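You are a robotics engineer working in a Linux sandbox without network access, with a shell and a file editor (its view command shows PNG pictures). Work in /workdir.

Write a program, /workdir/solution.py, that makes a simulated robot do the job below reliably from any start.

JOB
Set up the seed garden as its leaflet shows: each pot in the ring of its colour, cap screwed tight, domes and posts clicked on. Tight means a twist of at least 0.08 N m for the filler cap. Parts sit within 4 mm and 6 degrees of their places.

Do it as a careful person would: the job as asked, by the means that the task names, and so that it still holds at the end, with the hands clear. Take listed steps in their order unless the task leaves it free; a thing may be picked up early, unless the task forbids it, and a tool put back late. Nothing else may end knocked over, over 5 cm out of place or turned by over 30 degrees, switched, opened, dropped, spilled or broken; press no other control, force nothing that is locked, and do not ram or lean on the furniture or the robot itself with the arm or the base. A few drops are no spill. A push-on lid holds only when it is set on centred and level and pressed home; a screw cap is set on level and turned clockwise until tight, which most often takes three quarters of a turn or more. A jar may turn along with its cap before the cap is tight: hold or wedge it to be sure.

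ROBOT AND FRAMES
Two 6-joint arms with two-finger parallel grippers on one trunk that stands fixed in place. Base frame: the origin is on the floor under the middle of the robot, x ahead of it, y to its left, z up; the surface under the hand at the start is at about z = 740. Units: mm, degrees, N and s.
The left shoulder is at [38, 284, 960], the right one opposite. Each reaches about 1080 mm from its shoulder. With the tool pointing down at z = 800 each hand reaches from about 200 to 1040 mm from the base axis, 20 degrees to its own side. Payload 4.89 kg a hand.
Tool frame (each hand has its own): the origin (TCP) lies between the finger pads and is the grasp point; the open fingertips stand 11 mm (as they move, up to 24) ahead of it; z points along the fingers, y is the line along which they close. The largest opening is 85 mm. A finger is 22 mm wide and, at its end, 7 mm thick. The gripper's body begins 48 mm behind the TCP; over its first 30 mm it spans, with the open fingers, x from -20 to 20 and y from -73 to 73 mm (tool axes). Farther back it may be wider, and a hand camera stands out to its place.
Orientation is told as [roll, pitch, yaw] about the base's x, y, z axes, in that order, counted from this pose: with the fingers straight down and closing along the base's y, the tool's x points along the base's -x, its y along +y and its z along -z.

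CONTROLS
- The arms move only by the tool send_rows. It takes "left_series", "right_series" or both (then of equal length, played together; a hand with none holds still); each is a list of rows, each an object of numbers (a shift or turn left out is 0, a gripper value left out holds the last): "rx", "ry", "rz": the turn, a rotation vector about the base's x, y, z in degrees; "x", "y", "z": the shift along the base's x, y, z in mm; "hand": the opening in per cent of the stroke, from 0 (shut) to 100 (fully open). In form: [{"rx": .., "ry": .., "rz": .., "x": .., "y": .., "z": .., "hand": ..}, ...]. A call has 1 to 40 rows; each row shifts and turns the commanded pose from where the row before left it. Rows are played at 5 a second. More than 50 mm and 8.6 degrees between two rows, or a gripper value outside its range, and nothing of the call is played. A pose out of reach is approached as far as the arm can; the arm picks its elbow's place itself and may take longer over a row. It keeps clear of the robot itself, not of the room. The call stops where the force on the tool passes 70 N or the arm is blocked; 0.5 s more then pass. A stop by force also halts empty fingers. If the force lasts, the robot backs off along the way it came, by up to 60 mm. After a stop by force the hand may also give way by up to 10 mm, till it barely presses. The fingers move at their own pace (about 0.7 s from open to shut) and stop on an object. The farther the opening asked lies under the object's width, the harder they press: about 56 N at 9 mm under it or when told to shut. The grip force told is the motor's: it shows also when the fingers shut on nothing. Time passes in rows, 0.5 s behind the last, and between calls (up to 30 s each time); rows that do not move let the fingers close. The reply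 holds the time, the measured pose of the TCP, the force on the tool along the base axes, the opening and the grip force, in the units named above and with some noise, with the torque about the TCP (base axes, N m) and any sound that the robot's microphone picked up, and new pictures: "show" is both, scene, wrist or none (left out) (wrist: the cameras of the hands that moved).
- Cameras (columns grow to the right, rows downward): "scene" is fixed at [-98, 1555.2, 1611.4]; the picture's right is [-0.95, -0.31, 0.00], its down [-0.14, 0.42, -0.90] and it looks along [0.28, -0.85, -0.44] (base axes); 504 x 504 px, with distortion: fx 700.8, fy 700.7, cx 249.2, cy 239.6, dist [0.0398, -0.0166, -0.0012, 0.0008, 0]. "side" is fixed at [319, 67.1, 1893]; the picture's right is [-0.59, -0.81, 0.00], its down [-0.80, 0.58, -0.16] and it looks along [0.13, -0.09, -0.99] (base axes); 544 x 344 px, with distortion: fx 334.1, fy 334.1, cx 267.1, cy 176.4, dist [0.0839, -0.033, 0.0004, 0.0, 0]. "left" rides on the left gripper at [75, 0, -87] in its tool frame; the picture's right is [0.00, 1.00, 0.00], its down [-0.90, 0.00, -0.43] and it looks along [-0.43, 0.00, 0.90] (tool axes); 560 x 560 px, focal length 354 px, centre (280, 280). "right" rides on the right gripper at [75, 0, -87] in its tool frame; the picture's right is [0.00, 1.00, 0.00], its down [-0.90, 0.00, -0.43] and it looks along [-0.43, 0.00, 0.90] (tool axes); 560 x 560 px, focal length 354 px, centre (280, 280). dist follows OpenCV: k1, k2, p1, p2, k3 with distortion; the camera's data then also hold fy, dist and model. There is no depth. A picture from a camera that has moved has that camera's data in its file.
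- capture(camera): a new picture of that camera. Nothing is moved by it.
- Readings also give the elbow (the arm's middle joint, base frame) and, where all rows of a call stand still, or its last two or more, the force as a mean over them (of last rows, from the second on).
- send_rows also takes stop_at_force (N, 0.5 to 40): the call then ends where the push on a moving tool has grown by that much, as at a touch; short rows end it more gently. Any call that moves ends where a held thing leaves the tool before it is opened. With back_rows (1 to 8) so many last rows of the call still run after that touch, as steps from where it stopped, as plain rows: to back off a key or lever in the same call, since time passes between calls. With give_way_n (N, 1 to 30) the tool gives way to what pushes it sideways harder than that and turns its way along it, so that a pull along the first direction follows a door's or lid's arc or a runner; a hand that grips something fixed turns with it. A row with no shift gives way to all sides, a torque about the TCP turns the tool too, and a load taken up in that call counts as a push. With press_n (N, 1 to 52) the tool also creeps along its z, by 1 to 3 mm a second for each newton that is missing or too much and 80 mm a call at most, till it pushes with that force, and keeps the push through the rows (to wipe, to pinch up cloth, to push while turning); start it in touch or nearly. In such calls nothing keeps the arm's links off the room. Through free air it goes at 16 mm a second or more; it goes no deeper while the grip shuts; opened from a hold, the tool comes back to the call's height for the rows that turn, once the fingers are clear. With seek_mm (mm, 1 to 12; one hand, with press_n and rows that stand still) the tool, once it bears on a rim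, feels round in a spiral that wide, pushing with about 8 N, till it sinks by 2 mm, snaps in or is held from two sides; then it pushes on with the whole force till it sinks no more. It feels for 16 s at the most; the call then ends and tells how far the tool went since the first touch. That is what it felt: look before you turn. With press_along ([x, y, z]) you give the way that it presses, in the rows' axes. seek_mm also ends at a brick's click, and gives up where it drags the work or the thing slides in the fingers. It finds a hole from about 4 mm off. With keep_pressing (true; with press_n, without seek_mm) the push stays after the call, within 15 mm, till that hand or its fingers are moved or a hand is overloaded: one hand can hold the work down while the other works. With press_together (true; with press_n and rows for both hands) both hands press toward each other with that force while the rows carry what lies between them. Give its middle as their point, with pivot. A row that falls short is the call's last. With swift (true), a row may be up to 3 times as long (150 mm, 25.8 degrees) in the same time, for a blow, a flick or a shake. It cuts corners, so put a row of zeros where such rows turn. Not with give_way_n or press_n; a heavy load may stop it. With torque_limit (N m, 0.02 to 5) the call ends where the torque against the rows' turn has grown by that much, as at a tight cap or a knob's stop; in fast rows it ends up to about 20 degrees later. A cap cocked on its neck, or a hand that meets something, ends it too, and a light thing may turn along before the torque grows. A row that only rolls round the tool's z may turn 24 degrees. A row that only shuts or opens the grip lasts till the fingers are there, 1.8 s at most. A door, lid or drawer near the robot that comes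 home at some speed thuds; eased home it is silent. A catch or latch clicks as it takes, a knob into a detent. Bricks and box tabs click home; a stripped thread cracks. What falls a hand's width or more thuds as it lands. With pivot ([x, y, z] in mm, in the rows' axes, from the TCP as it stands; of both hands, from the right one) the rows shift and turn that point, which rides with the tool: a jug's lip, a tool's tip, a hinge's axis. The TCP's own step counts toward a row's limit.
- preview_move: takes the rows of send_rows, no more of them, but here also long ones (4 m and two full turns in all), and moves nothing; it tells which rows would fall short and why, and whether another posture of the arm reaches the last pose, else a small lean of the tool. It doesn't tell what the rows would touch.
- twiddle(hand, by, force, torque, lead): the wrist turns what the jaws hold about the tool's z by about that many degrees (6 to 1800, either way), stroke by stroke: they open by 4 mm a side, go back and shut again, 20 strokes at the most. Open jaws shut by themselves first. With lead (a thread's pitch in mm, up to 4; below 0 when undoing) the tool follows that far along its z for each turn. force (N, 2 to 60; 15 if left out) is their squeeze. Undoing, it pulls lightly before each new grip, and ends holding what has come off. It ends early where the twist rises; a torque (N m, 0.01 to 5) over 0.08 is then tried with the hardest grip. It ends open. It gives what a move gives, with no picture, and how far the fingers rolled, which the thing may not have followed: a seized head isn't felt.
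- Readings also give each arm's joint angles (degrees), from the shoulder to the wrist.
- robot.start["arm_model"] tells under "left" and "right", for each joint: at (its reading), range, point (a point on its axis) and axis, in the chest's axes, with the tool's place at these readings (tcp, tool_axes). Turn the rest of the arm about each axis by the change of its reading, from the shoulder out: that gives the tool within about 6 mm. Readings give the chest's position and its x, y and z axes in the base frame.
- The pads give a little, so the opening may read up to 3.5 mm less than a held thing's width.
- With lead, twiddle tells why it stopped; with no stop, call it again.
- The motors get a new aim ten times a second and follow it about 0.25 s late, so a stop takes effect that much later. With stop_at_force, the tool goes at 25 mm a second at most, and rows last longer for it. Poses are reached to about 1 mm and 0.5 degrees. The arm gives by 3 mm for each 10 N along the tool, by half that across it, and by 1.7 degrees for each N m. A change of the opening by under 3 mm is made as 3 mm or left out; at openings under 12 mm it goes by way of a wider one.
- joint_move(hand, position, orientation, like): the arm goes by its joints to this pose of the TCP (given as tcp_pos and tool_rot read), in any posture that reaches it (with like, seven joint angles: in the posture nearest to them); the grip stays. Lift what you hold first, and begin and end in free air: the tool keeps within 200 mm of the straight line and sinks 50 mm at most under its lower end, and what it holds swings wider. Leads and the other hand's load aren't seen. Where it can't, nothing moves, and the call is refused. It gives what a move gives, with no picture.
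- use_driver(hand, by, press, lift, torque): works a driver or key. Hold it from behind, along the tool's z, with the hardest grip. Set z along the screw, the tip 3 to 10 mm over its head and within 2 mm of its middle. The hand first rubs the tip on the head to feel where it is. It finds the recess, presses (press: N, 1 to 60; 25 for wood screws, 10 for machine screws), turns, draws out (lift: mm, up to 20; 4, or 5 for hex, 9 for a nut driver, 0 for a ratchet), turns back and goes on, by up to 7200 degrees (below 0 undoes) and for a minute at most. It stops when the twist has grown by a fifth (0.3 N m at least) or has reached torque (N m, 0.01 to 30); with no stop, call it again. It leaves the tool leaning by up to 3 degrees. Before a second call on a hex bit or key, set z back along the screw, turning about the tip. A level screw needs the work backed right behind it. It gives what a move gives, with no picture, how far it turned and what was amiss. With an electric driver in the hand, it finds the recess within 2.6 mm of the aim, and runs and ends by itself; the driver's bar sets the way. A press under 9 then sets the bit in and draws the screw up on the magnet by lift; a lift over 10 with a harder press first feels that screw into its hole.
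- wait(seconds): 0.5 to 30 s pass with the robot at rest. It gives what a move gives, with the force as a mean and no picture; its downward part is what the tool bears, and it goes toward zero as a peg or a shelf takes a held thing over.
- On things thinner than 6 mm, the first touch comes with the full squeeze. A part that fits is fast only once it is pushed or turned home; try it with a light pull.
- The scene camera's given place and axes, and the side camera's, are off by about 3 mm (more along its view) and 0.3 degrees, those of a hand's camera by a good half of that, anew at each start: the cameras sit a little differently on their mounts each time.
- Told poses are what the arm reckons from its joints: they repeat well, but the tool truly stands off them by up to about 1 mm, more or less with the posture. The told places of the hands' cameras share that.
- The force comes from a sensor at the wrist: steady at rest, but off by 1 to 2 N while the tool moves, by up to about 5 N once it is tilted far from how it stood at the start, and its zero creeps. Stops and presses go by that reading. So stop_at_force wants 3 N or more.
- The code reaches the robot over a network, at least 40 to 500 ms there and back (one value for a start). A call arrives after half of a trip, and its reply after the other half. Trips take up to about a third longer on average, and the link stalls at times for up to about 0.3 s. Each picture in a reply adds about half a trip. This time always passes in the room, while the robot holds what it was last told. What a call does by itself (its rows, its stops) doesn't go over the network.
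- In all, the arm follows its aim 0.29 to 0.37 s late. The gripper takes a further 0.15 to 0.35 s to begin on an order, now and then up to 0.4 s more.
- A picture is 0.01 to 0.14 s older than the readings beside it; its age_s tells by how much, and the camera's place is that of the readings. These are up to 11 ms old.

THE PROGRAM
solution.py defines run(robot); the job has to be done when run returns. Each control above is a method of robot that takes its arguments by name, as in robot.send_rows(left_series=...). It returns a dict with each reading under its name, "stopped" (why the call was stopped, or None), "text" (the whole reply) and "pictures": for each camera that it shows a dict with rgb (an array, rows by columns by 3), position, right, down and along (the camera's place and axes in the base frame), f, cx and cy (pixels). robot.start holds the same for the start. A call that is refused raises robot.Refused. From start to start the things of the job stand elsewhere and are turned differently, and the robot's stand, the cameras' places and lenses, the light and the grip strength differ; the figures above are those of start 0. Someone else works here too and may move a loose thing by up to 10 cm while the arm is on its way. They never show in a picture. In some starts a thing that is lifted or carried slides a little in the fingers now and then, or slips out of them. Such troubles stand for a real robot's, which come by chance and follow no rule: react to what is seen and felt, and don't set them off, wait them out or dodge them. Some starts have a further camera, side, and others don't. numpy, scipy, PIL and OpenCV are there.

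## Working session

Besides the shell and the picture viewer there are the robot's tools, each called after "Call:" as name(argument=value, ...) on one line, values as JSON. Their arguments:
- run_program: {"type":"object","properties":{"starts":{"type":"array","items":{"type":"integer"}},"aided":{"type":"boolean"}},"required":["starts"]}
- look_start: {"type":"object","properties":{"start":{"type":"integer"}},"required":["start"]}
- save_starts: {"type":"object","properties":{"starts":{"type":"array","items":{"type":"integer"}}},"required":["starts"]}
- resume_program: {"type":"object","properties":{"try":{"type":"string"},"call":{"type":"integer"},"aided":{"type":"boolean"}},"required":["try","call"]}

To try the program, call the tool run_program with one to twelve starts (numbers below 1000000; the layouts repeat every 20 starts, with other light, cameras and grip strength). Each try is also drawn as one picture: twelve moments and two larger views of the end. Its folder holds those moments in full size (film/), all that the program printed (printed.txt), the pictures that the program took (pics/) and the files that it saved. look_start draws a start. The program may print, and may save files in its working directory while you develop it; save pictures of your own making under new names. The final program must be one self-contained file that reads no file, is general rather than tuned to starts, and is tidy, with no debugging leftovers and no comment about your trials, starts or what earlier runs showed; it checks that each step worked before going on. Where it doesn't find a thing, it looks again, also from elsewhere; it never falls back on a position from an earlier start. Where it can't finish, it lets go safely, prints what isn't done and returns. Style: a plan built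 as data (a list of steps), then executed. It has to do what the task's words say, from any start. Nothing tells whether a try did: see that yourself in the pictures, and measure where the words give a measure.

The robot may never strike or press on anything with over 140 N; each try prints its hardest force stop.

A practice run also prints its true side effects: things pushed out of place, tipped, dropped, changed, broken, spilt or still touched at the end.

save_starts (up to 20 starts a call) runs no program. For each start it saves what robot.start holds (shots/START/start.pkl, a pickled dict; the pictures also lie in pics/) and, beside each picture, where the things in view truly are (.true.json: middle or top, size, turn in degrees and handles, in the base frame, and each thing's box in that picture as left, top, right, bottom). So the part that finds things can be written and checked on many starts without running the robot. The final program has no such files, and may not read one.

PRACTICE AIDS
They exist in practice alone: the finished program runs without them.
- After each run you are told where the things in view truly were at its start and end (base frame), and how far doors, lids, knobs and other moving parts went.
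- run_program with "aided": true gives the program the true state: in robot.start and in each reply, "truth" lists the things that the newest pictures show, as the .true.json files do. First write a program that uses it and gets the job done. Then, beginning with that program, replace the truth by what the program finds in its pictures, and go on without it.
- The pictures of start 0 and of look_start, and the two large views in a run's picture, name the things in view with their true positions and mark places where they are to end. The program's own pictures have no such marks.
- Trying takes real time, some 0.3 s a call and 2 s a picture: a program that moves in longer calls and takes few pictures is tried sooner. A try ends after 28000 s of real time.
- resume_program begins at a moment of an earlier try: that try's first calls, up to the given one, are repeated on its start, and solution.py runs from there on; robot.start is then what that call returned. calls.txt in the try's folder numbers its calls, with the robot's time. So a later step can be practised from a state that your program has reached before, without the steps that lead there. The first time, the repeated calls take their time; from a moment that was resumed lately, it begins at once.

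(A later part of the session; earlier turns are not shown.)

```bash
cd /workdir && cat src/p3_bench.py
```

```text
# ---------------------------------------------------------------------------- the kit

@dataclass(eq=False)
class Kind:
    """How parts of one shape are told and held."""
    shape: Shape
    sure: float                 # the least score at which a find is believed
    grip: tuple = (0, 0, 0)     # the TCP in the part's frame
    width: float = 0            # between the pads
    squeeze: float = 12         # how far under that width the jaws are driven
    twins: tuple = tuple(range(0, 360, 15))   # the turns that leave the part as it was
    peek: tuple = (190, 0, 0)   # to see past it: the camera's distance, its further yaw, and how far it looks aside
    held: Shape = None          # how it looks in the fingers and in its seat, where that differs
    seated: Shape = None
    racked: bool = False
    soft: bool = False


KIT = {
    "tank": Kind(TANK, 0.72, twins=(0,)),
    "deck": Kind(DECK, 0.65, (*HANDLE, 37), 12, twins=(0,), peek=(300, 90, 60)),
    "lamp bar": Kind(BAR, 0.8, (-34, 0, 24.5), 40, twins=(0, 180), peek=(190, 0, 65)),
    "float": Kind(FLOAT, 0.55, (0, 0, 72), 10),
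    "cap": Kind(CAP, 0.6, (0, 0, 26), 34),
    **{f"post {number}": Kind(POST, 0.52, (0, 0, 110), 15) for number in (1, 2)},
    **{f"sponge {number}": Kind(SPONGE, 0.66, (0, 0, 73), 24.8, 4.5, held=HELD_SPONGE, racked=True, soft=True)
       for number in (1, 2, 3, 4)},
    **{f"dome {number}": Kind(DOME, 0.66, (0, 0, 26.5), 41.2, 4.5) for number in (1, 2, 3, 4)},
    **{f"{colour} pot": Kind(POTS[colour], 0.5, (0, 0, 66.5), 41.4, 5, held=BARE_POTS[colour], seated=SEATED_POT,
                             racked=True) for colour in RING_COLOURS}}


class Part(Thing):
    def __init__(self, name, kind, pose, fitted=False):
        super().__init__(kind.shape, pose)
        self.name, self.kind = name, kind
        self.fitted = fitted    # it belongs to the garden and goes where that goes
        self.lost = False       # it has left the fingers and not been seen since
        self.home = pose        # where it stood at first


# ---------------------------------------------------------------------------- the workbench

MAT_HEIGHT = 750


class Bench:
    """The two arms, and what is known of the things on the table."""

    def __init__(self, robot):
        self.robot = robot
        self.arms = {side: Arm(robot, side) for side in ("left", "right")}
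        self.working = None
        self.parts, self.racks, self.level = {}, [], MAT_HEIGHT

    def others(self, *parts):
        return [part for part in self.parts.values() if part not in parts] + self.racks

    @property
    def garden(self):
        """The part by which the place of all that is built together is best seen."""
        return self.parts["deck" if self.parts["deck"].fitted else "tank"]

    # ---- getting about

    def take_arm(self, place):
        """The arm on the side of that place, with the other one out of its way."""
        border = self.parts["tank"].pose[1, 3] - 110 if self.parts else -200
        arm = self.arms["left" if place[1] > border else "right"]
        if arm is not self.working:
            self.park(self.arms["right" if arm.side == "left" else "left"])
            self.working = arm
        return arm

    def park(self, arm):
        self.travel(arm, moved_to(pointing(0), [400, 520 if arm.side == "left" else -520, self.level + 330]))

    def safe_height(self, arm, start, goal):
        """The TCP's height at which hand and load pass over all that stands near the way."""
        way = np.linspace(origin(start), origin(goal), 20)[:, :2]
        hang, reach = 25, 130
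        if arm.load:
            offsets = arm.load.points - origin(arm.tool)
            hang, reach = max(hang, -offsets[:, 2].min()), max(reach, 40 + np.hypot(*offsets[:, :2].T).max())
        tops = [other.points[:, 2].max() for other in self.others(arm.load)
                if np.hypot(*(way - origin(other.pose)[:2]).T).min() < reach + other.shape.radius]
        if len(self.parts) < len(KIT):
            tops.append(self.level + POST.height)
        return max(tops + [self.level + 60]) + hang + 18

    def travel(self, arm, goal, **options):
        """Up, across and down."""
        start = arm.aim
        height = max(self.safe_height(arm, start, goal), min(start[2, 3], goal[2, 3]))
        clear = at_height(goal, max(goal[2, 3], self.safe_height(arm, goal, goal)))
        arm.move(*[at_height(pose, height) for pose in (start, clear) if pose[2, 3] < height - 1], clear, **options)
        if clear[2, 3] > goal[2, 3]:
            arm.sink(goal)

    def look_at(self, arm, target, distance, yaw=0.0, pitch=0.0, aside=0.0):
        """A picture of the target, from farther off if things stand in the way."""
        pose = arm.viewpoint(target, distance, yaw, pitch, aside)
        while pose[2, 3] < self.safe_height(arm, pose, pose):
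            distance += 5
            pose = arm.viewpoint(target, distance, yaw, pitch, aside)
        self.travel(arm, pose)
        return arm.look()

    def room(self, tool, opening, part):
        """The gap, as far as it matters, between the hand at that pose and all but the part."""
        local = carry(inverse(tool), np.concatenate([other.points for other in self.others(part)]))
        local = local[(np.hypot(*local[:, :2].T) < 125) & (local[:, 2] < fingertips(opening) - 1)]
        return min(solid.gap(local).min(initial=14) for solid in gripper(opening))

    def roomiest(self, tools, opening, part, yaw):
        """Of these poses of the hand the one with most room, and among those with enough the nearest to yaw."""
        return max(tools, key=lambda tool: self.room(tool, opening, part) - 0.01 * abs(yaw_of(tool) - yaw)
                   - 100 * (abs(yaw_of(tool)) > YAW_LIMIT))

    # ---- finding

    def survey(self):
        """Finds the tank, and round about it the rest of the kit."""
        self.parts, self.racks = {}, []
        for x, y, pitch in [(520, 100, 8), (700, 100, -5), (520, -150, 8), (520, 350, 8), (350, 100, 8)]:
            target = np.array([x, y, self.level])
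            if not self.parts:
                self.collect(["tank"], self.look_at(self.take_arm(target), target, 460, 0, pitch), target, 250)
        if not self.parts:
            raise Mishap("the tank is nowhere to be seen")
        tank = self.parts["tank"]
        self.level = tank.pose[2, 3]
        for x, y in [(-55, 270), (-55, 0), (-55, -300), (-160, 300), (20, 330), (-55, 450), (-55, 150),
                     (-190, 0), (-55, -150), (-160, -300), (20, -300), (-55, -450)]:
            missing = [name for name in KIT if name not in self.parts]
            if missing:
                target = origin(tank.pose) + [x, y, 0]
                self.collect(missing, self.look_at(self.take_arm(target), target, 410, 0, 8), target, 170)
        if len(self.parts) < len(KIT):
            raise Mishap("nowhere to be seen: " + ", ".join(name for name in KIT if name not in self.parts))
        for number, peg in enumerate(PEGS, 1):
            name = f"lug {number}"
            self.parts[name] = Part(name, Kind(LUG, 0.4), tank.pose @ shift(*peg), fitted=True)
        for part in self.parts.values():
            if part.kind.racked:
                self.racks.append(Thing(RACK, moved_to(tank.pose, origin(part.pose))))

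    def collect(self, names, view, centre, half):
        """Notes which of these parts the picture shows."""
        finds = {}
        for name in names:
            kind = KIT[name]
            if kind.shape.name not in finds:
                finds[kind.shape.name] = self.candidates(kind, view, centre, half, self.others())
            if finds[kind.shape.name]:
                self.parts[name] = Part(name, kind, finds[kind.shape.name].pop(0).pose, fitted=name == "tank")

    def candidates(self, kind, view, centre, half, others):
        """The believable finds of a kind that stand clear of other things, the best first."""
        turns = (0,) if kind.shape.round else np.arange(0, 360 / len(kind.twins), 5)
        finds = []
        for found in search(kind.shape, view, centre, half, others, turns=turns, most=8):
            core = carry(found.pose, np.linspace([0, 0, 0], [0, 0, kind.shape.height], 9))
            rivals = [other for other in others + finds if other.shape is not RACK]
            if found.score >= kind.sure and all(other.gap(core).min() > 4 for other in rivals):
                finds.append(found)
        return finds

    def calibrate(self, arm):
        """Learns how the camera sits on the hand, from the deck seen from several sides."""
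        deck = self.parts["deck"]
        middle, others = carry(deck.pose, [0, -10, 10]), self.others(deck)
        views = [self.look_at(arm, middle, distance, yaw, pitch) for distance, yaw, pitch in
                 [(200, 90, 0), (320, 90, -18), (260, 0, 18), (300, -90, -20), (200, -90, 0)]]
        before = replace(arm.rig)
        found = fit_rig(DECK, fit(DECK, deck.pose, views[-1:], LEVEL_SLACK, others, reaches=(10, 8, 6, 4)).pose,
                        views, others)
        if found.score < 0.7:
            arm.rig.mount, arm.rig.skew = before.mount, before.skew
            self.hunt(arm, deck, views[-1])
            raise Mishap("the pictures of the deck don't agree")
        if any(other.calibrated for other in self.arms.values()):
            arm.rig.lift = deck.pose[2, 3] - found.pose[2, 3]
        else:
            self.level = found.pose[2, 3]
            for thing in self.others():
                thing.pose = at_height(thing.pose, self.level)
        self.settle(deck, at_height(found.pose, deck.pose[2, 3]))
        arm.aim, arm.calibrated = arm.tool, True

    def settle(self, part, pose):
        """Notes the part's pose; with the garden goes all that is fitted to it."""
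        if part is self.garden:
            change = pose @ inverse(part.pose)
            for other in self.parts.values():
                if other.fitted and other is not part:
                    other.pose = change @ other.pose
        part.pose, part.lost = pose, False

    def measure(self, part, views, pose, rise=0.0):
        """The best fit of the part within a few millimetres of that pose, and within rise of its height."""
        others, slack = self.others(part), (3, 3, rise, 0, 0, 0 if part.shape.round else 2)
        shifts = square(4, 1)
        likeliest = shifts[rough_scores(part.shape, pose, shifts, views[0], 1).argmax()]
        return max((fit(part.shape, guess, views, slack, others)
                    for guess in (pose, shift(*likeliest) @ pose)), key=lambda found: found.score)

    def follow(self, part, views, sure=None):
        """Measures the part at its known place; tells whether it is there."""
        found = self.measure(part, views, part.pose)
        there = min(rate(part.shape, found.pose, [view], self.others(part)) for view in views) >= (sure or part.kind.sure)
        if there:
            self.settle(part, found.pose)
        return there

    def hunt(self, arm, part, view=None):
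        """Looks for a part that isn't where it was: in this picture, then from further places."""
        last = origin(part.pose)
        for offset in [None] * bool(view) + [(0, 0), (-110, 0), (0, 140), (0, -140), (70, 0)]:
            if offset:
                view = self.look_at(arm, last + [*offset, 0], 340, 0, 5)
            for height in [last[2]] if part.fitted else (self.level, self.level - 10):
                centre = np.array([*last[:2], height])
                for found in self.candidates(part.kind, view, centre, 160, self.others(part))[:1]:
                    self.settle(part, at_height(found.pose, height))
                    return
        raise Mishap(f"the {part.name} is nowhere to be seen")

    def check_neighbours(self, arm, part, view):
        """Makes sure that the loose parts round about still stand where they were seen."""
        for other in list(self.parts.values()):
            if other is part or other.fitted or other.lost or length(origin(other.pose) - origin(part.pose)) > 170:
                continue
            in_sight = len(visible_outline(other.shape, other.pose, view, self.others(other))[0])
            whole = len(other.shape.outline(carry(inverse(other.pose), origin(view.pose)))[0])
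            if in_sight > 0.7 * whole and self.measure(other, [view], other.pose).score < 0.55 * other.kind.sure:
                self.hunt(arm, other, view)
                raise Mishap(f"the {other.name} has been moved")

    # ---- handling

    def fetch(self, part):
        """Takes hold of the part wherever it is; gives the arm that has it."""
        arm = self.take_arm(origin(part.pose))
        part.shape = part.kind.shape
        if not arm.calibrated:
            self.calibrate(arm)
        if part.lost:
            part.pose = shift(*origin(part.pose)[:2], self.level)
            self.hunt(arm, part)
        self.take_hold(arm, part)
        return arm

    def take_hold(self, arm, part):
        """Looks at the part from afar and from near by, and closes the fingers on it."""
        kind = part.kind
        opening = kind.width + 20

        def grasp(yaw):
            tools = [part.pose @ turn(z=twin) @ shift(*kind.grip) @ DOWN for twin in kind.twins]
            return self.roomiest(tools, opening, part, yaw)

        tool, views = grasp(0), []
        for height in (max(self.safe_height(arm, tool, tool), tool[2, 3] + 120), part.points[:, 2].max() + 42):
            if views:
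                arm.sink(at_height(tool, height))
            else:
                self.travel(arm, at_height(tool, height), opening=opening)
            views.append(arm.look())
            if not self.follow(part, views, 0.8 * kind.sure):
                self.hunt(arm, part, views[-1])
                raise Mishap(f"the {part.name} has been moved")
            if len(views) == 1:
                self.check_neighbours(arm, part, views[0])
                tool = grasp(yaw_of(tool))
                if self.room(tool, opening, part) < 0 and part.shape.height < 2 * part.shape.radius:
                    self.draw_back(arm, part)
                    raise Mishap(f"the {part.name} was hemmed in")
                self.travel(arm, at_height(tool, height))
        tool = grasp(yaw_of(tool)) if not part.shape.round else moved_to(tool, carry(part.pose, kind.grip))
        arm.sink(at_height(tool, height - 6), tool)
        self.close_on(arm, part)

    def close_on(self, arm, part):
        kind, opening = part.kind, arm.opening
        arm.set_opening(kind.width - kind.squeeze)
        if not arm.grips(part):
            arm.set_opening(opening)
            raise Mishap(f"the fingers did not close on the {part.name}")
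        if part.shape.round:
            part.pose = shift(*origin(part.pose)) @ turn(z=yaw_of(arm.tool))
        flat = (arm.opening + 0.5) / kind.width if kind.soft else 1.0
        part.shape = replace(kind.held or kind.shape, flat=flat, tint=None)
        arm.load, arm.in_hand = part, inverse(arm.tool) @ part.pose

    def fingertips_on(self, arm, part):
        """Sets the shut fingers on the middle of the part's top."""
        top = carry(part.pose, [0, 0, part.shape.height]) + [0, 0, fingertips(0)]
        yaws = [yaw_of(arm.tool), *range(-135, 136, 15)]
        tool = self.roomiest([moved_to(pointing(yaw), top) for yaw in yaws], 0, part, yaws[0])
        if length(origin(arm.tool)[:2] - top[:2]) > 10 or yaw_of(tool) != yaws[0]:
            self.travel(arm, above(tool, 30))
        arm.move(above(tool, 10), opening=0, within=1)
        if arm.feel(above(tool, -6)) < 1:
            raise Mishap(f"the {part.name} cannot be felt")

    def draw_back(self, arm, part):
        """Draws a low part under the fingertips back to where it stood at first."""
        way = shift(*(origin(part.home) - origin(part.pose))[:2])
        self.fingertips_on(arm, part)
        arm.press(12)
        arm.press(12, way @ arm.aim)
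        arm.move(above(arm.aim, 20), pace=10)
        part.pose, part.lost = way @ part.pose, True

    def measure_load(self, arm, view):
        """Measures how the load sits in the fingers, where it may have slid or swung."""
        part, tool = arm.load, arm.tool
        shifts = np.array([(x, 0, z) for x in (-1, 0, 1) for z in range(-4, 25)]) @ tool[:3, :3].T
        seeds = []
        for swing in range(-24, 25, 3):
            pose = tool @ shift(z=12) @ turn(y=swing) @ shift(z=-12) @ arm.in_hand
            scores = rough_scores(part.shape, pose, shifts, view, 1)
            seeds.append((scores.max() + (swing == 0), shift(*shifts[scores.argmax()]) @ pose))
        slack = (0.8, 0.8, 3, 0.3, 1, 0 if part.shape.round else 0.5)
        finds = [fit(part.shape, pose, [view], slack, frame=tool @ shift(z=12))
                 for pose in [part.pose] + [pose for _, pose in sorted(seeds, key=lambda seed: -seed[0])[:3]]]
        found = max(finds, key=lambda thing: thing.score - 0.08 * (thing is not finds[0])
                    - min(0.03 * length(turn_between(part.pose, thing.pose)), 0.2))
        if found.score > (0.3 if found is finds[0] else 0.45):
            arm.in_hand, part.pose = inverse(tool) @ found.pose, found.pose

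    def release(self, arm):
        """Opens the fingers and lifts them clear of the part."""
        part, arm.load = arm.load, None
        part.lost = True
        arm.set_opening(part.kind.width + 10)
        arm.move(at_height(arm.aim, part.points[:, 2].max() + 36), pace=20)

    def clear_away(self):
        """Stands what is still in the fingers back where it was taken from, and parks the arms."""
        for arm in self.arms.values():
            if arm.load:
                home = arm.load.home @ inverse(arm.in_hand)
                self.travel(arm, above(home, 30))
                arm.feel(above(home, -3))
                self.release(arm)
            self.park(arm)
```

```bash
cd /workdir && cat src/p4_job.py
```

```text
# ---------------------------------------------------------------------------- finishing a joint
# Each of these begins with the part resting in its seat, in the fingers or not.

CAP_TWIST = 0.115   # N m, safely over the 0.08 asked for
SWING = 82          # the wrist screws from this yaw to its opposite


def let_go(bench, arm, part):
    if arm.load:
        bench.release(arm)


def press_till_click(arm):
    """Pushes ever harder till a click is heard; no fit withstands the last of these forces."""
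    for force in (15, 27, 39, 50):
        if not any("snap" in sound or "click" in sound for sound in arm.sounds):
            arm.press(force)


def push_home(bench, arm, part):
    """Pushes the part home in the grip; should it slide there, the palm takes over."""
    if not arm.load:
        bench.take_hold(arm, part)
    press_till_click(arm)
    bench.release(arm)


def tap_home(bench, arm, part):
    """Presses a thin part home from above with the shut fingers."""
    let_go(bench, arm, part)
    bench.fingertips_on(arm, part)
    press_till_click(arm)
    arm.move(above(arm.tool, 20), pace=20, opening=part.kind.width + 10)


def screw_tight(bench, arm, part):
    """Turns the cap clockwise, stroke by stroke till the twist rises, then in small steps till it is tight."""
    if not arm.load:
        bench.take_hold(arm, part)
    axis, untwisted = shift(*origin(part.pose)), arm.twist()

    def at_yaw(yaw):
        return axis @ turn(z=yaw - yaw_of(arm.aim)) @ inverse(axis) @ arm.aim

    for _ in range(8):
        yaws = np.arange(yaw_of(arm.aim), -SWING, -4)[1:41]
        if len(yaws) and arm.press(8, *map(at_yaw, yaws), torque_limit=0.085):
            for _ in range(14):
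                arm.play(arm.rows_to(at_yaw(yaw_of(arm.aim) - 1.5), 4))
                if arm.twist() - untwisted > CAP_TWIST:
                    return bench.release(arm)
        again = at_yaw(SWING)
        bench.release(arm)
        arm.move(at_height(again, arm.aim[2, 3]), within=1)
        arm.sink(again)
        bench.close_on(arm, part)
    bench.release(arm)
    raise Mishap(f"the {part.name} did not come tight")


# ---------------------------------------------------------------------------- the plan

@dataclass(eq=False)
class Step:
    part: str
    onto: tuple         # the one or two parts that take it
    seat: tuple         # its origin in their frame
    depth: float        # how far it goes in
    finish: callable = let_go
    proud: float = 6    # how far over its seat it may come to rest before it is finished
    drop: float = 0     # the last of the way, where the fingers cannot follow


POT_ORDER = list(enumerate(("orange", "yellow", "purple", "green"), 1))
PLAN = [
    Step("float", ("tank",), (*SLEEVE, 22.3), 12),
    Step("deck", ("tank",), (0, 0, 68.2), 34, proud=2.5),
    Step("cap", ("deck",), (*NECK, 11.8), 10, screw_tight),
    *[Step(f"{colour} pot", ("deck",), (*RINGS[colour], -30.5), 41) for _, colour in POT_ORDER],
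    *[Step(f"sponge {number}", (f"{colour} pot",), (0, 0, 3), 57, drop=12) for number, colour in POT_ORDER],
    *[Step(f"dome {number}", (f"{colour} pot",), (0, 0, 53.5), 15, tap_home, proud=4.5) for number, colour in POT_ORDER],
    *[Step(f"post {number}", (f"lug {number}",), (0, 0, 29.5), 14, push_home) for number in (1, 2)],
    Step("lamp bar", ("post 1", "post 2"), (0, 0, 140), 16)]


def seat_of(bench, step):
    first, last = (bench.parts[step.onto[index]].pose for index in (0, -1))
    if len(step.onto) == 2:
        way = origin(first) - origin(last)
        first = shift(*origin(last) + way / 2) @ turn(z=np.degrees(np.arctan2(way[1], way[0])))
    return first @ shift(*step.seat)


def placing(bench, arm, step):
    """The hand's pose at which its load is in the seat."""
    seat, part = seat_of(bench, step), arm.load
    tools = [seat @ turn(z=twin) @ inverse(arm.in_hand) for twin in part.kind.twins]
    return bench.roomiest(tools, part.kind.width + 10, part, yaw_of(arm.tool))


def bring(bench, arm, step):
    """Measures seat and load, and holds the one just over the other."""
    (distance, more_yaw, aside), garden = arm.load.kind.peek, bench.garden
    yaw = yaw_of(placing(bench, arm, step)) + more_yaw
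    for base in (bench.parts[name] for name in step.onto):
        target = carry(base.pose, [*step.seat[:2], base.shape.height])
        view = bench.look_at(arm, target, distance, yaw, aside=aside)
        garden_seen = bench.follow(garden, [view], 0.5)
        if not (base is not garden and bench.follow(base, [view], 0.4) or garden_seen):
            bench.hunt(arm, garden, view)
            raise Mishap(f"the {base.name} is not where it was")
    bench.measure_load(arm, view)
    bench.travel(arm, above(placing(bench, arm, step), step.depth + 22))
    bench.measure_load(arm, arm.look())


def lower(bench, arm, step):
    """Lowers the load into its seat by feel.  Where it sticks, the hand yields to it, and then feels round."""
    goal = above(placing(bench, arm, step), step.drop)
    arm.move(above(goal, step.depth - step.drop + 4), pace=20, within=0.8)
    arm.sounds.clear()
    for way_out in (None, {"give_way_n": 2}, {"seek_mm": 6}):
        if way_out:
            arm.press(10, **way_out)
        arm.feel(above(arm.tool, 1), at_height(arm.tool if way_out else goal, goal[2, 3] - 3))
        if arm.tool[2, 3] - goal[2, 3] < step.proud:
            return
    arm.move(above(arm.tool, 20), pace=10)
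    raise Mishap(f"the {step.part} would not go in")


def sits(bench, arm, step, proud=3.0):
    """Measures the part from near by and from above; tells whether it sits in its seat, or so far proud of it."""
    part, seat = bench.parts[step.part], seat_of(bench, step)
    if len(part.kind.twins) == 2 and length(turn_between(seat, part.pose)) > 90:
        seat = seat @ turn(z=180)
    part.shape, part.pose, near = part.kind.seated or part.kind.shape, seat, arm.look()
    top = carry(seat, [0, 0, part.shape.height])
    far = bench.look_at(arm, top, 190 if part.shape.round else 330, yaw_of(arm.tool))
    if part is not bench.garden and bench.parts["deck"].fitted:
        bench.follow(bench.garden, [far], 0.5)
    found = bench.measure(part, [far, near], seat, rise=3)
    miss = origin(found.pose) - origin(seat)
    part.lost = (found.score < 0.8 * part.kind.sure or length(miss[:2]) > 4 or not -4 < miss[2] < proud
                 or length(turn_between(seat, found.pose)) > 3)
    if not part.lost:
        part.pose = at_height(bench.measure(part, [far], seat).pose, seat[2, 3])
    return not part.lost


def carry_out(bench, step):
    part, arm = bench.parts[step.part], bench.working
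    at_seat = part.lost and length((origin(part.pose) - origin(seat_of(bench, step)))[:2]) < 40
    if not (at_seat and sits(bench, arm, step, step.proud)):
        if not arm.load:
            arm = bench.fetch(part)
        bring(bench, arm, step)
        lower(bench, arm, step)
    step.finish(bench, arm, part)
    if not sits(bench, arm, step):
        raise Mishap(f"the {part.name} does not sit in its place")
    part.fitted = True


def persist(bench, action, *arguments):
    """Takes the action up afresh after each mishap; tells whether it came off."""
    for _ in range(4):
        try:
            action(bench, *arguments)
            return True
        except (Mishap, bench.robot.Refused) as mishap:
            print(f"Taking it up again: {mishap}")
    return False


def run(robot):
    bench, steps = Bench(robot), list(PLAN)
    if persist(bench, Bench.survey):
        while steps and persist(bench, carry_out, steps[0]):
            steps.pop(0)
    persist(bench, Bench.clear_away)
    print("Not done: " + ", ".join(step.part for step in steps) if steps else "The seed garden is set up.")
```

```bash
cd /workdir && cat src/p1_vision.py | head -330
```

```text
"""Sets up the seed garden as its leaflet shows.

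Each part is found with a hand's camera by fitting its drawn shape to the edges in the
picture.  It is measured again in the fingers just over its place, set in by feel, and
checked in a new picture before the next step of PLAN begins.
Lengths are in mm, angles in degrees; a pose is a 4 x 4 matrix.
"""
from dataclasses import dataclass, field, replace
from functools import cached_property

import cv2
import numpy as np
from scipy.spatial.transform import Rotation


# ---------------------------------------------------------------------------- poses

def shift(x=0.0, y=0.0, z=0.0):
    pose = np.eye(4)
    pose[:3, 3] = x, y, z
    return pose


def turn(x=0.0, y=0.0, z=0.0):
    """The turn by a rotation vector."""
    pose = np.eye(4)
    pose[:3, :3] = Rotation.from_rotvec([x, y, z], degrees=True).as_matrix()
    return pose


def inverse(pose):
    return np.linalg.inv(pose)


def carry(pose, points):
    return np.asarray(points, float) @ pose[:3, :3].T + pose[:3, 3]


def origin(pose):
    return pose[:3, 3].copy()


def moved_to(pose, point):
    return shift(*(point - origin(pose))) @ pose


def heading(pose):
    return float(np.degrees(np.arctan2(pose[1, 0], pose[0, 0])))


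def turn_between(first, second):
    """The rotation vector, in base axes, that takes the first pose's axes to the second's."""
    return Rotation.from_matrix(second[:3, :3] @ first[:3, :3].T).as_rotvec(degrees=True)


def length(vector):
    return float(np.linalg.norm(vector))


def unit(vectors):
    return vectors / np.maximum(np.linalg.norm(vectors, axis=-1, keepdims=True), 1e-9)


def spread(first, last):
    return np.linspace(first, last, int(abs(last - first) / 8) + 2)


# ---------------------------------------------------------------------------- shapes
# An edge yields sample points with their tangents and the way out of the surface that it
# bounds.  Its cue tells that surface from its surroundings: a colour, "light", "dark" or "any".

@dataclass
class Rim:
    """A level circle; half is +1 for the arc that faces the eye, -1 for the far one."""
    z: float
    radius: float
    cue: str
    half: int = 0
    centre: tuple = (0, 0)

    def sample(self, eye):
        angle = np.linspace(0, 2 * np.pi, int(np.clip(2.2 * self.radius, 12, 40)), endpoint=False)
        out = np.c_[np.cos(angle), np.sin(angle), 0 * angle]
        points = np.array([*self.centre, self.z]) + self.radius * out
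        facing = np.sum(unit(eye - points) * out, axis=1)
        keep = facing * self.half >= (0.08 if self.half > 0 else 0)
        if eye[2] < self.z:
            out = 0.2 * out + [0, 0, -1 if self.half > 0 and self.z < 5 else 1]
        return points[keep], np.cross([0, 0, 1], out)[keep], out[keep]


@dataclass
class Flank:
    """The two outlines of a cone from radius r0 at z0 to radius r1 at z1."""
    z0: float
    r0: float
    z1: float
    r1: float
    cue: str
    centre: tuple = (0, 0)

    def sample(self, eye):
        to_eye = eye[:2] - self.centre
        slope = (self.r1 - self.r0) / (self.z1 - self.z0)
        cosine = (self.r0 + slope * (eye[2] - self.z0)) / max(length(to_eye), 1e-6)
        if abs(cosine) > 0.9:
            return np.zeros((3, 0, 3))
        z = np.linspace(self.z0, self.z1, int(np.clip((self.z1 - self.z0) / 3, 3, 24)))
        angle = np.arctan2(to_eye[1], to_eye[0]) + np.repeat([1, -1], len(z)) * np.arccos(cosine)
        out = np.c_[np.cos(angle), np.sin(angle), 0 * angle]
        z = np.tile(z, 2)[:, None]
        points = np.array([*self.centre, 0]) + (self.r0 + slope * (z - self.z0)) * out + z * [0, 0, 1]
        return points, slope * out + [0, 0, 1], out


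@dataclass
class Frame:
    """The straight sides of a level rectangle, without its round corners."""
    z: float
    half_x: float
    half_y: float
    corner: float
    cue: str
    centre: tuple = (0, 0)

    def sample(self, eye):
        points, outs = [], []
        for out in np.array([[1, 0, 0], [-1, 0, 0], [0, 1, 0], [0, -1, 0]]):
            reach, span = (self.half_x, self.half_y) if out[0] else (self.half_y, self.half_x)
            along = np.linspace(-1, 1, int(np.clip(span / 4, 5, 26)))[:, None] * (span - self.corner)
            points.append(np.array([*self.centre, self.z]) + reach * out + along * np.cross([0, 0, 1], out))
            outs.append(np.tile(out, (len(along), 1)))
        outs = np.concatenate(outs).astype(float)
        return np.concatenate(points), np.cross([0, 0, 1], outs), outs


@dataclass
class Cone:
    z0: float
    r0: float
    z1: float
    r1: float
    centre: tuple = (0, 0)

    def gap(self, points):
        """How far the points lie outside; below zero inside."""
        z = points[..., 2]
        radius = np.interp(z, [self.z0, self.z1], [self.r0, self.r1])
        aside = np.linalg.norm(points[..., :2] - self.centre, axis=-1) - radius
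        return np.maximum(aside, np.maximum(self.z0 - z, z - self.z1))

    def points(self):
        z, angle = np.meshgrid(spread(self.z0, self.z1), np.radians(np.arange(0, 360, 15)))
        radius = np.interp(z, [self.z0, self.z1], [self.r0, self.r1])
        return np.stack([radius * np.cos(angle), radius * np.sin(angle), z], -1).reshape(-1, 3) + [*self.centre, 0]


@dataclass
class Box:
    x: tuple
    y: tuple
    z: tuple

    def gap(self, points):
        low, high = np.sort([self.x, self.y, self.z]).T
        return np.max(np.maximum(low - points, points - high), axis=-1)

    def points(self):
        return np.stack(np.meshgrid(spread(*self.x), spread(*self.y), spread(*self.z)), -1).reshape(-1, 3)


@dataclass
class Shape:
    """Edges to look for and solids that hide or hinder, with the origin under the middle."""
    name: str
    height: float
    radius: float
    edges: list
    solids: list
    round: bool = True
    flat: float = 1.0    # the share of its width along y that a grip leaves it
    tint: str = None     # the colour by which it is told from others of its shape

    @cached_property
    def points(self):
        return np.concatenate([solid.points() for solid in self.solids])

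    def outline(self, eye):
        parts = [edge.sample(eye) for edge in self.edges]
        cues = np.repeat([edge.cue for edge in self.edges], [len(part[0]) for part in parts])
        return (*(np.concatenate([part[i] for part in parts]) * [1, self.flat, 1] for i in range(3)), cues)


RING_COLOURS = ("green", "purple", "yellow", "orange")
RINGS = dict(zip(RING_COLOURS, [(-99, -20), (-33, -20), (33, -20), (99, -20)]))
SLEEVE, NECK, HANDLE = (-66, 34), (66, 34), (0, 31)
PEGS = [(157, -20), (-157, -20)]

TANK = Shape("tank", 75, 175, [
    Frame(74.5, 139.6, 59.7, 16, "light"), Frame(74.5, 136.6, 56.7, 14, "dark"),
    Frame(74.5, 139.6, 59.7, 16, "sage"), Frame(2, 140, 60, 16, "sage"),
    Rim(33.3, 17.3, "light", 0, SLEEVE), Rim(33.3, 13.9, "dark", 0, SLEEVE),
    *[Frame(29, 14.5, 14.7, 4, "light", (np.sign(x) * 156.5, y)) for x, y in PEGS],
    *[Frame(29, 14.5, 14.7, 4, "sage", (np.sign(x) * 156.5, y)) for x, y in PEGS]],
    [*[Box((-140, 140), (side * 57, side * 60), (0, 75)) for side in (1, -1)],
     *[Box((side * 137, side * 140), (-60, 60), (0, 75)) for side in (1, -1)],
     Cone(0, 17.3, 22, 17.3, SLEEVE)], round=False)

LUG = Shape("lug", 43, 21, [
    Frame(29.3, 14.7, 14.7, 4, "sage"), Frame(29.3, 14.7, 14.7, 4, "light"),
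    *2 * [Rim(42.3, 3.7, "any"), Rim(29.5, 4, "any", 1)]],
    [Box((-14.7, 14.7), (-14.7, 14.7), (0, 29)), Cone(29, 3.7, 42, 3.7)])

RACK = Shape("rack", 22, 42, [], [Box((-19, 19), (-38, 38), (0, 22))])

DECK = Shape("deck", 10.5, 155, [
    *[Rim(10.5, 25.4, colour, 0, ring) for colour, ring in RINGS.items()],
    Frame(10.4, 143.1, 63.1, 18, "light"), Rim(10.5, 7.4, "dark", 0, SLEEVE), Rim(21.5, 10.2, "dark", 0, NECK)],
    [Box((-143, 143), (-63, 63), (7.5, 10.5)), Box((-136, 136), (-56, 56), (0, 7.5)),
     Box((-28, 28), (25, 37), (10.5, 31)), Cone(10.5, 14, 21.5, 14, NECK)], round=False)

BAR = Shape("lamp bar", 14, 172, [
    Frame(14, 120.1, 10, 2, "sage"), Frame(13.9, 171.1, 20, 10, "light"),
    *[Rim(14, 4.8, "dark", 0, (x, 0)) for x, _ in PEGS]],
    [Box((-171, 171), (-20, 20), (0, 14))], round=False)

FLOAT = Shape("float", 79, 13, [
    Rim(77.3, 5, "red", -1), Flank(69, 5, 76, 5, "red"), Rim(68, 5, "red", 1), Flank(24, 5, 65, 5, "any"),
    Rim(18.5, 13.1, "light"), Flank(3, 13.1, 16, 13.1, "any"), Rim(1, 13.1, "any", 1)],
    [Cone(0, 13, 18.5, 13), Cone(18.5, 5, 79, 5)])

CAP = Shape("cap", 15.5, 17, [
    Rim(14.8, 16.9, "sage", -1), Rim(14.8, 16.9, "light", 1), Rim(0, 16.8, "any", 1)],
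    [Cone(0, 17, 15, 17)])

SEATED_POT = Shape("pot", 59.3, 21, [
    *2 * [Rim(58.7, 13.9, "dark")], Rim(59.3, 17.2, "light", 1), Rim(53.3, 20.7, "light", 1)],
    [Cone(0, 12.2, 41, 16), Cone(41, 20.8, 53.3, 20.8), Cone(53.3, 17.2, 59.3, 17.2)])
POTS = {colour: replace(SEATED_POT, name=colour + " pot", tint=colour, edges=[
    Rim(58.3, 13.3, "dark"), Rim(59.3, 17.2, "light", 1), Rim(53.3, 20.7, "light", 1), Rim(59.3, 17.2, colour, -1),
    Rim(53.3, 20.8, colour, -1), Flank(42, 20.8, 52, 20.8, colour)]) for colour in RING_COLOURS}
BARE_POTS = {colour: replace(pot, edges=[*pot.edges, Flank(3, 12.5, 40, 15.9, colour), Rim(0.3, 12.1, colour, 1)])
             for colour, pot in POTS.items()}

SPONGE = Shape("sponge", 65.5, 12.5, [
    Rim(65.2, 12.4, "any", -1), Rim(65.2, 12.4, "light", 1), *2 * [Rim(65.4, 2.8, "dark")],
    Flank(26, 10, 63, 12.3, "any")],
    [Cone(0, 8.4, 65.2, 12.4)], tint="brown")
HELD_SPONGE = replace(SPONGE, edges=[
    Rim(65.2, 12.4, "dark", -1), Flank(3, 8.6, 52, 11.6, "any"), Rim(0.5, 8.1, "any", 1)])

DOME = Shape("dome", 31, 20.6, [
    Rim(26, 20, "any", -1), Flank(2, 20.6, 24, 20.5, "any"), Rim(0.5, 20.7, "any", 1)],
    [Cone(0, 20.5, 26, 20.3), Cone(26, 20, 30, 8)], tint="blue")

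POST = Shape("post", 156, 7.5, [
    Rim(154.4, 3.9, "dark", -1), Flank(142, 3.9, 153, 3.9, "dark"), Rim(140, 3.9, "dark", 1),
    Rim(140, 7.2, "light"), Flank(12, 7.45, 137, 7.45, "any"), Rim(0, 7.45, "any", 1)],
    [Cone(0, 7.5, 140, 7.5), Cone(140, 3.9, 155, 3.9)])


def fingertips(opening):
    """How far the fingertips stand ahead of the TCP."""
    return 24.0 - 13.0 * (max(opening - 10, 0) / 75) ** 2


def gripper(opening):
    """The hand's solids in the tool frame."""
    tip, half = fingertips(opening), opening / 2
    solids = [Box((-20, 20), (-40, 40), (-80, -48)), Cone(-300, 52, -70, 40), Cone(-300, 28, -64, 24, (72, 0))]
    for side in (1, -1):
        solids += [Box((-11, 11), (side * half, side * (half + 7)), (tip - 38, tip)),
                   Box((-8, 8), (side * half, side * (half + 13)), (tip - 38, tip - 6)),
                   Box((-18, 18), (side * (half + 1), side * (half + 20)), (-60, tip - 38)),
                   Box((-14, 14), (side * half, side * (half / 2 + 52)), (-80, tip - 38))]
    return solids


@dataclass(eq=False)
class Thing:
    shape: Shape
    pose: np.ndarray
    score: float = 0.0

    def gap(self, points):
        local = carry(inverse(self.pose), points) / [1, self.shape.flat, 1]
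        return np.min([solid.gap(local) for solid in self.shape.solids], axis=0)

    @property
    def points(self):
        return carry(self.pose, self.shape.points)


# ---------------------------------------------------------------------------- pictures
# Colour: hue, hue tolerance, least saturation, most saturation, least value, most value.
COLOURS = {
    "sage": (143, 24, 0.08, 0.42, 0.12, 2), "red": (1, 9, 0.42, 2, 0.2, 2),
    "green": (121, 14, 0.24, 2, 0.05, 2), "purple": (264, 16, 0.22, 2, 0.05, 2),
    "yellow": (48, 12, 0.36, 2, 0.12, 2), "orange": (19, 11, 0.45, 2, 0.12, 2),
    "brown": (23, 8, 0.25, 0.75, 0.05, 0.85), "blue": (203, 18, 0.07, 0.5, 0.15, 2)}


def white_of(rgb):
    """The camera's colour cast, from the picture's light and nearly grey parts."""
    pixels = rgb[::4, ::4].reshape(-1, 3).astype(float)
    top = pixels.max(axis=1)
    pixels = pixels[(top < 245) & (top > 90) & (np.ptp(pixels, axis=1) < 0.22 * top)]
    if len(pixels) < 200:
        return np.ones(3)
    pixels = pixels[pixels.sum(axis=1) >= np.median(pixels.sum(axis=1))]
    return np.median(pixels / pixels.mean(axis=1, keepdims=True), axis=0)


def read(image, pixels):
    """The image's values at the pixels, interpolated."""
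    flat = np.clip(np.nan_to_num(pixels.reshape(-1, 2)), 0, np.array(image.shape[1::-1]) - 1.001)
    column, row = flat.astype(int).T
    right, down = (flat % 1).T.reshape(2, -1, *[1] * (image.ndim - 2))
    values = ((image[row, column] * (1 - right) + image[row, column + 1] * right) * (1 - down)
              + (image[row + 1, column] * (1 - right) + image[row + 1, column + 1] * right) * down)
    return values.reshape(pixels.shape[:-1] + image.shape[2:])


@dataclass(eq=False)
class Rig:
    """What is learnt about one arm and its camera."""
    mount: np.ndarray                                             # the camera in the tool frame
    skew: np.ndarray = field(default_factory=lambda: np.eye(4))   # the hand's lean that its readings don't tell
    lift: float = 0.0                                             # makes its heights agree with the other arm's
    white: np.ndarray = None                                      # the camera's colour cast
```

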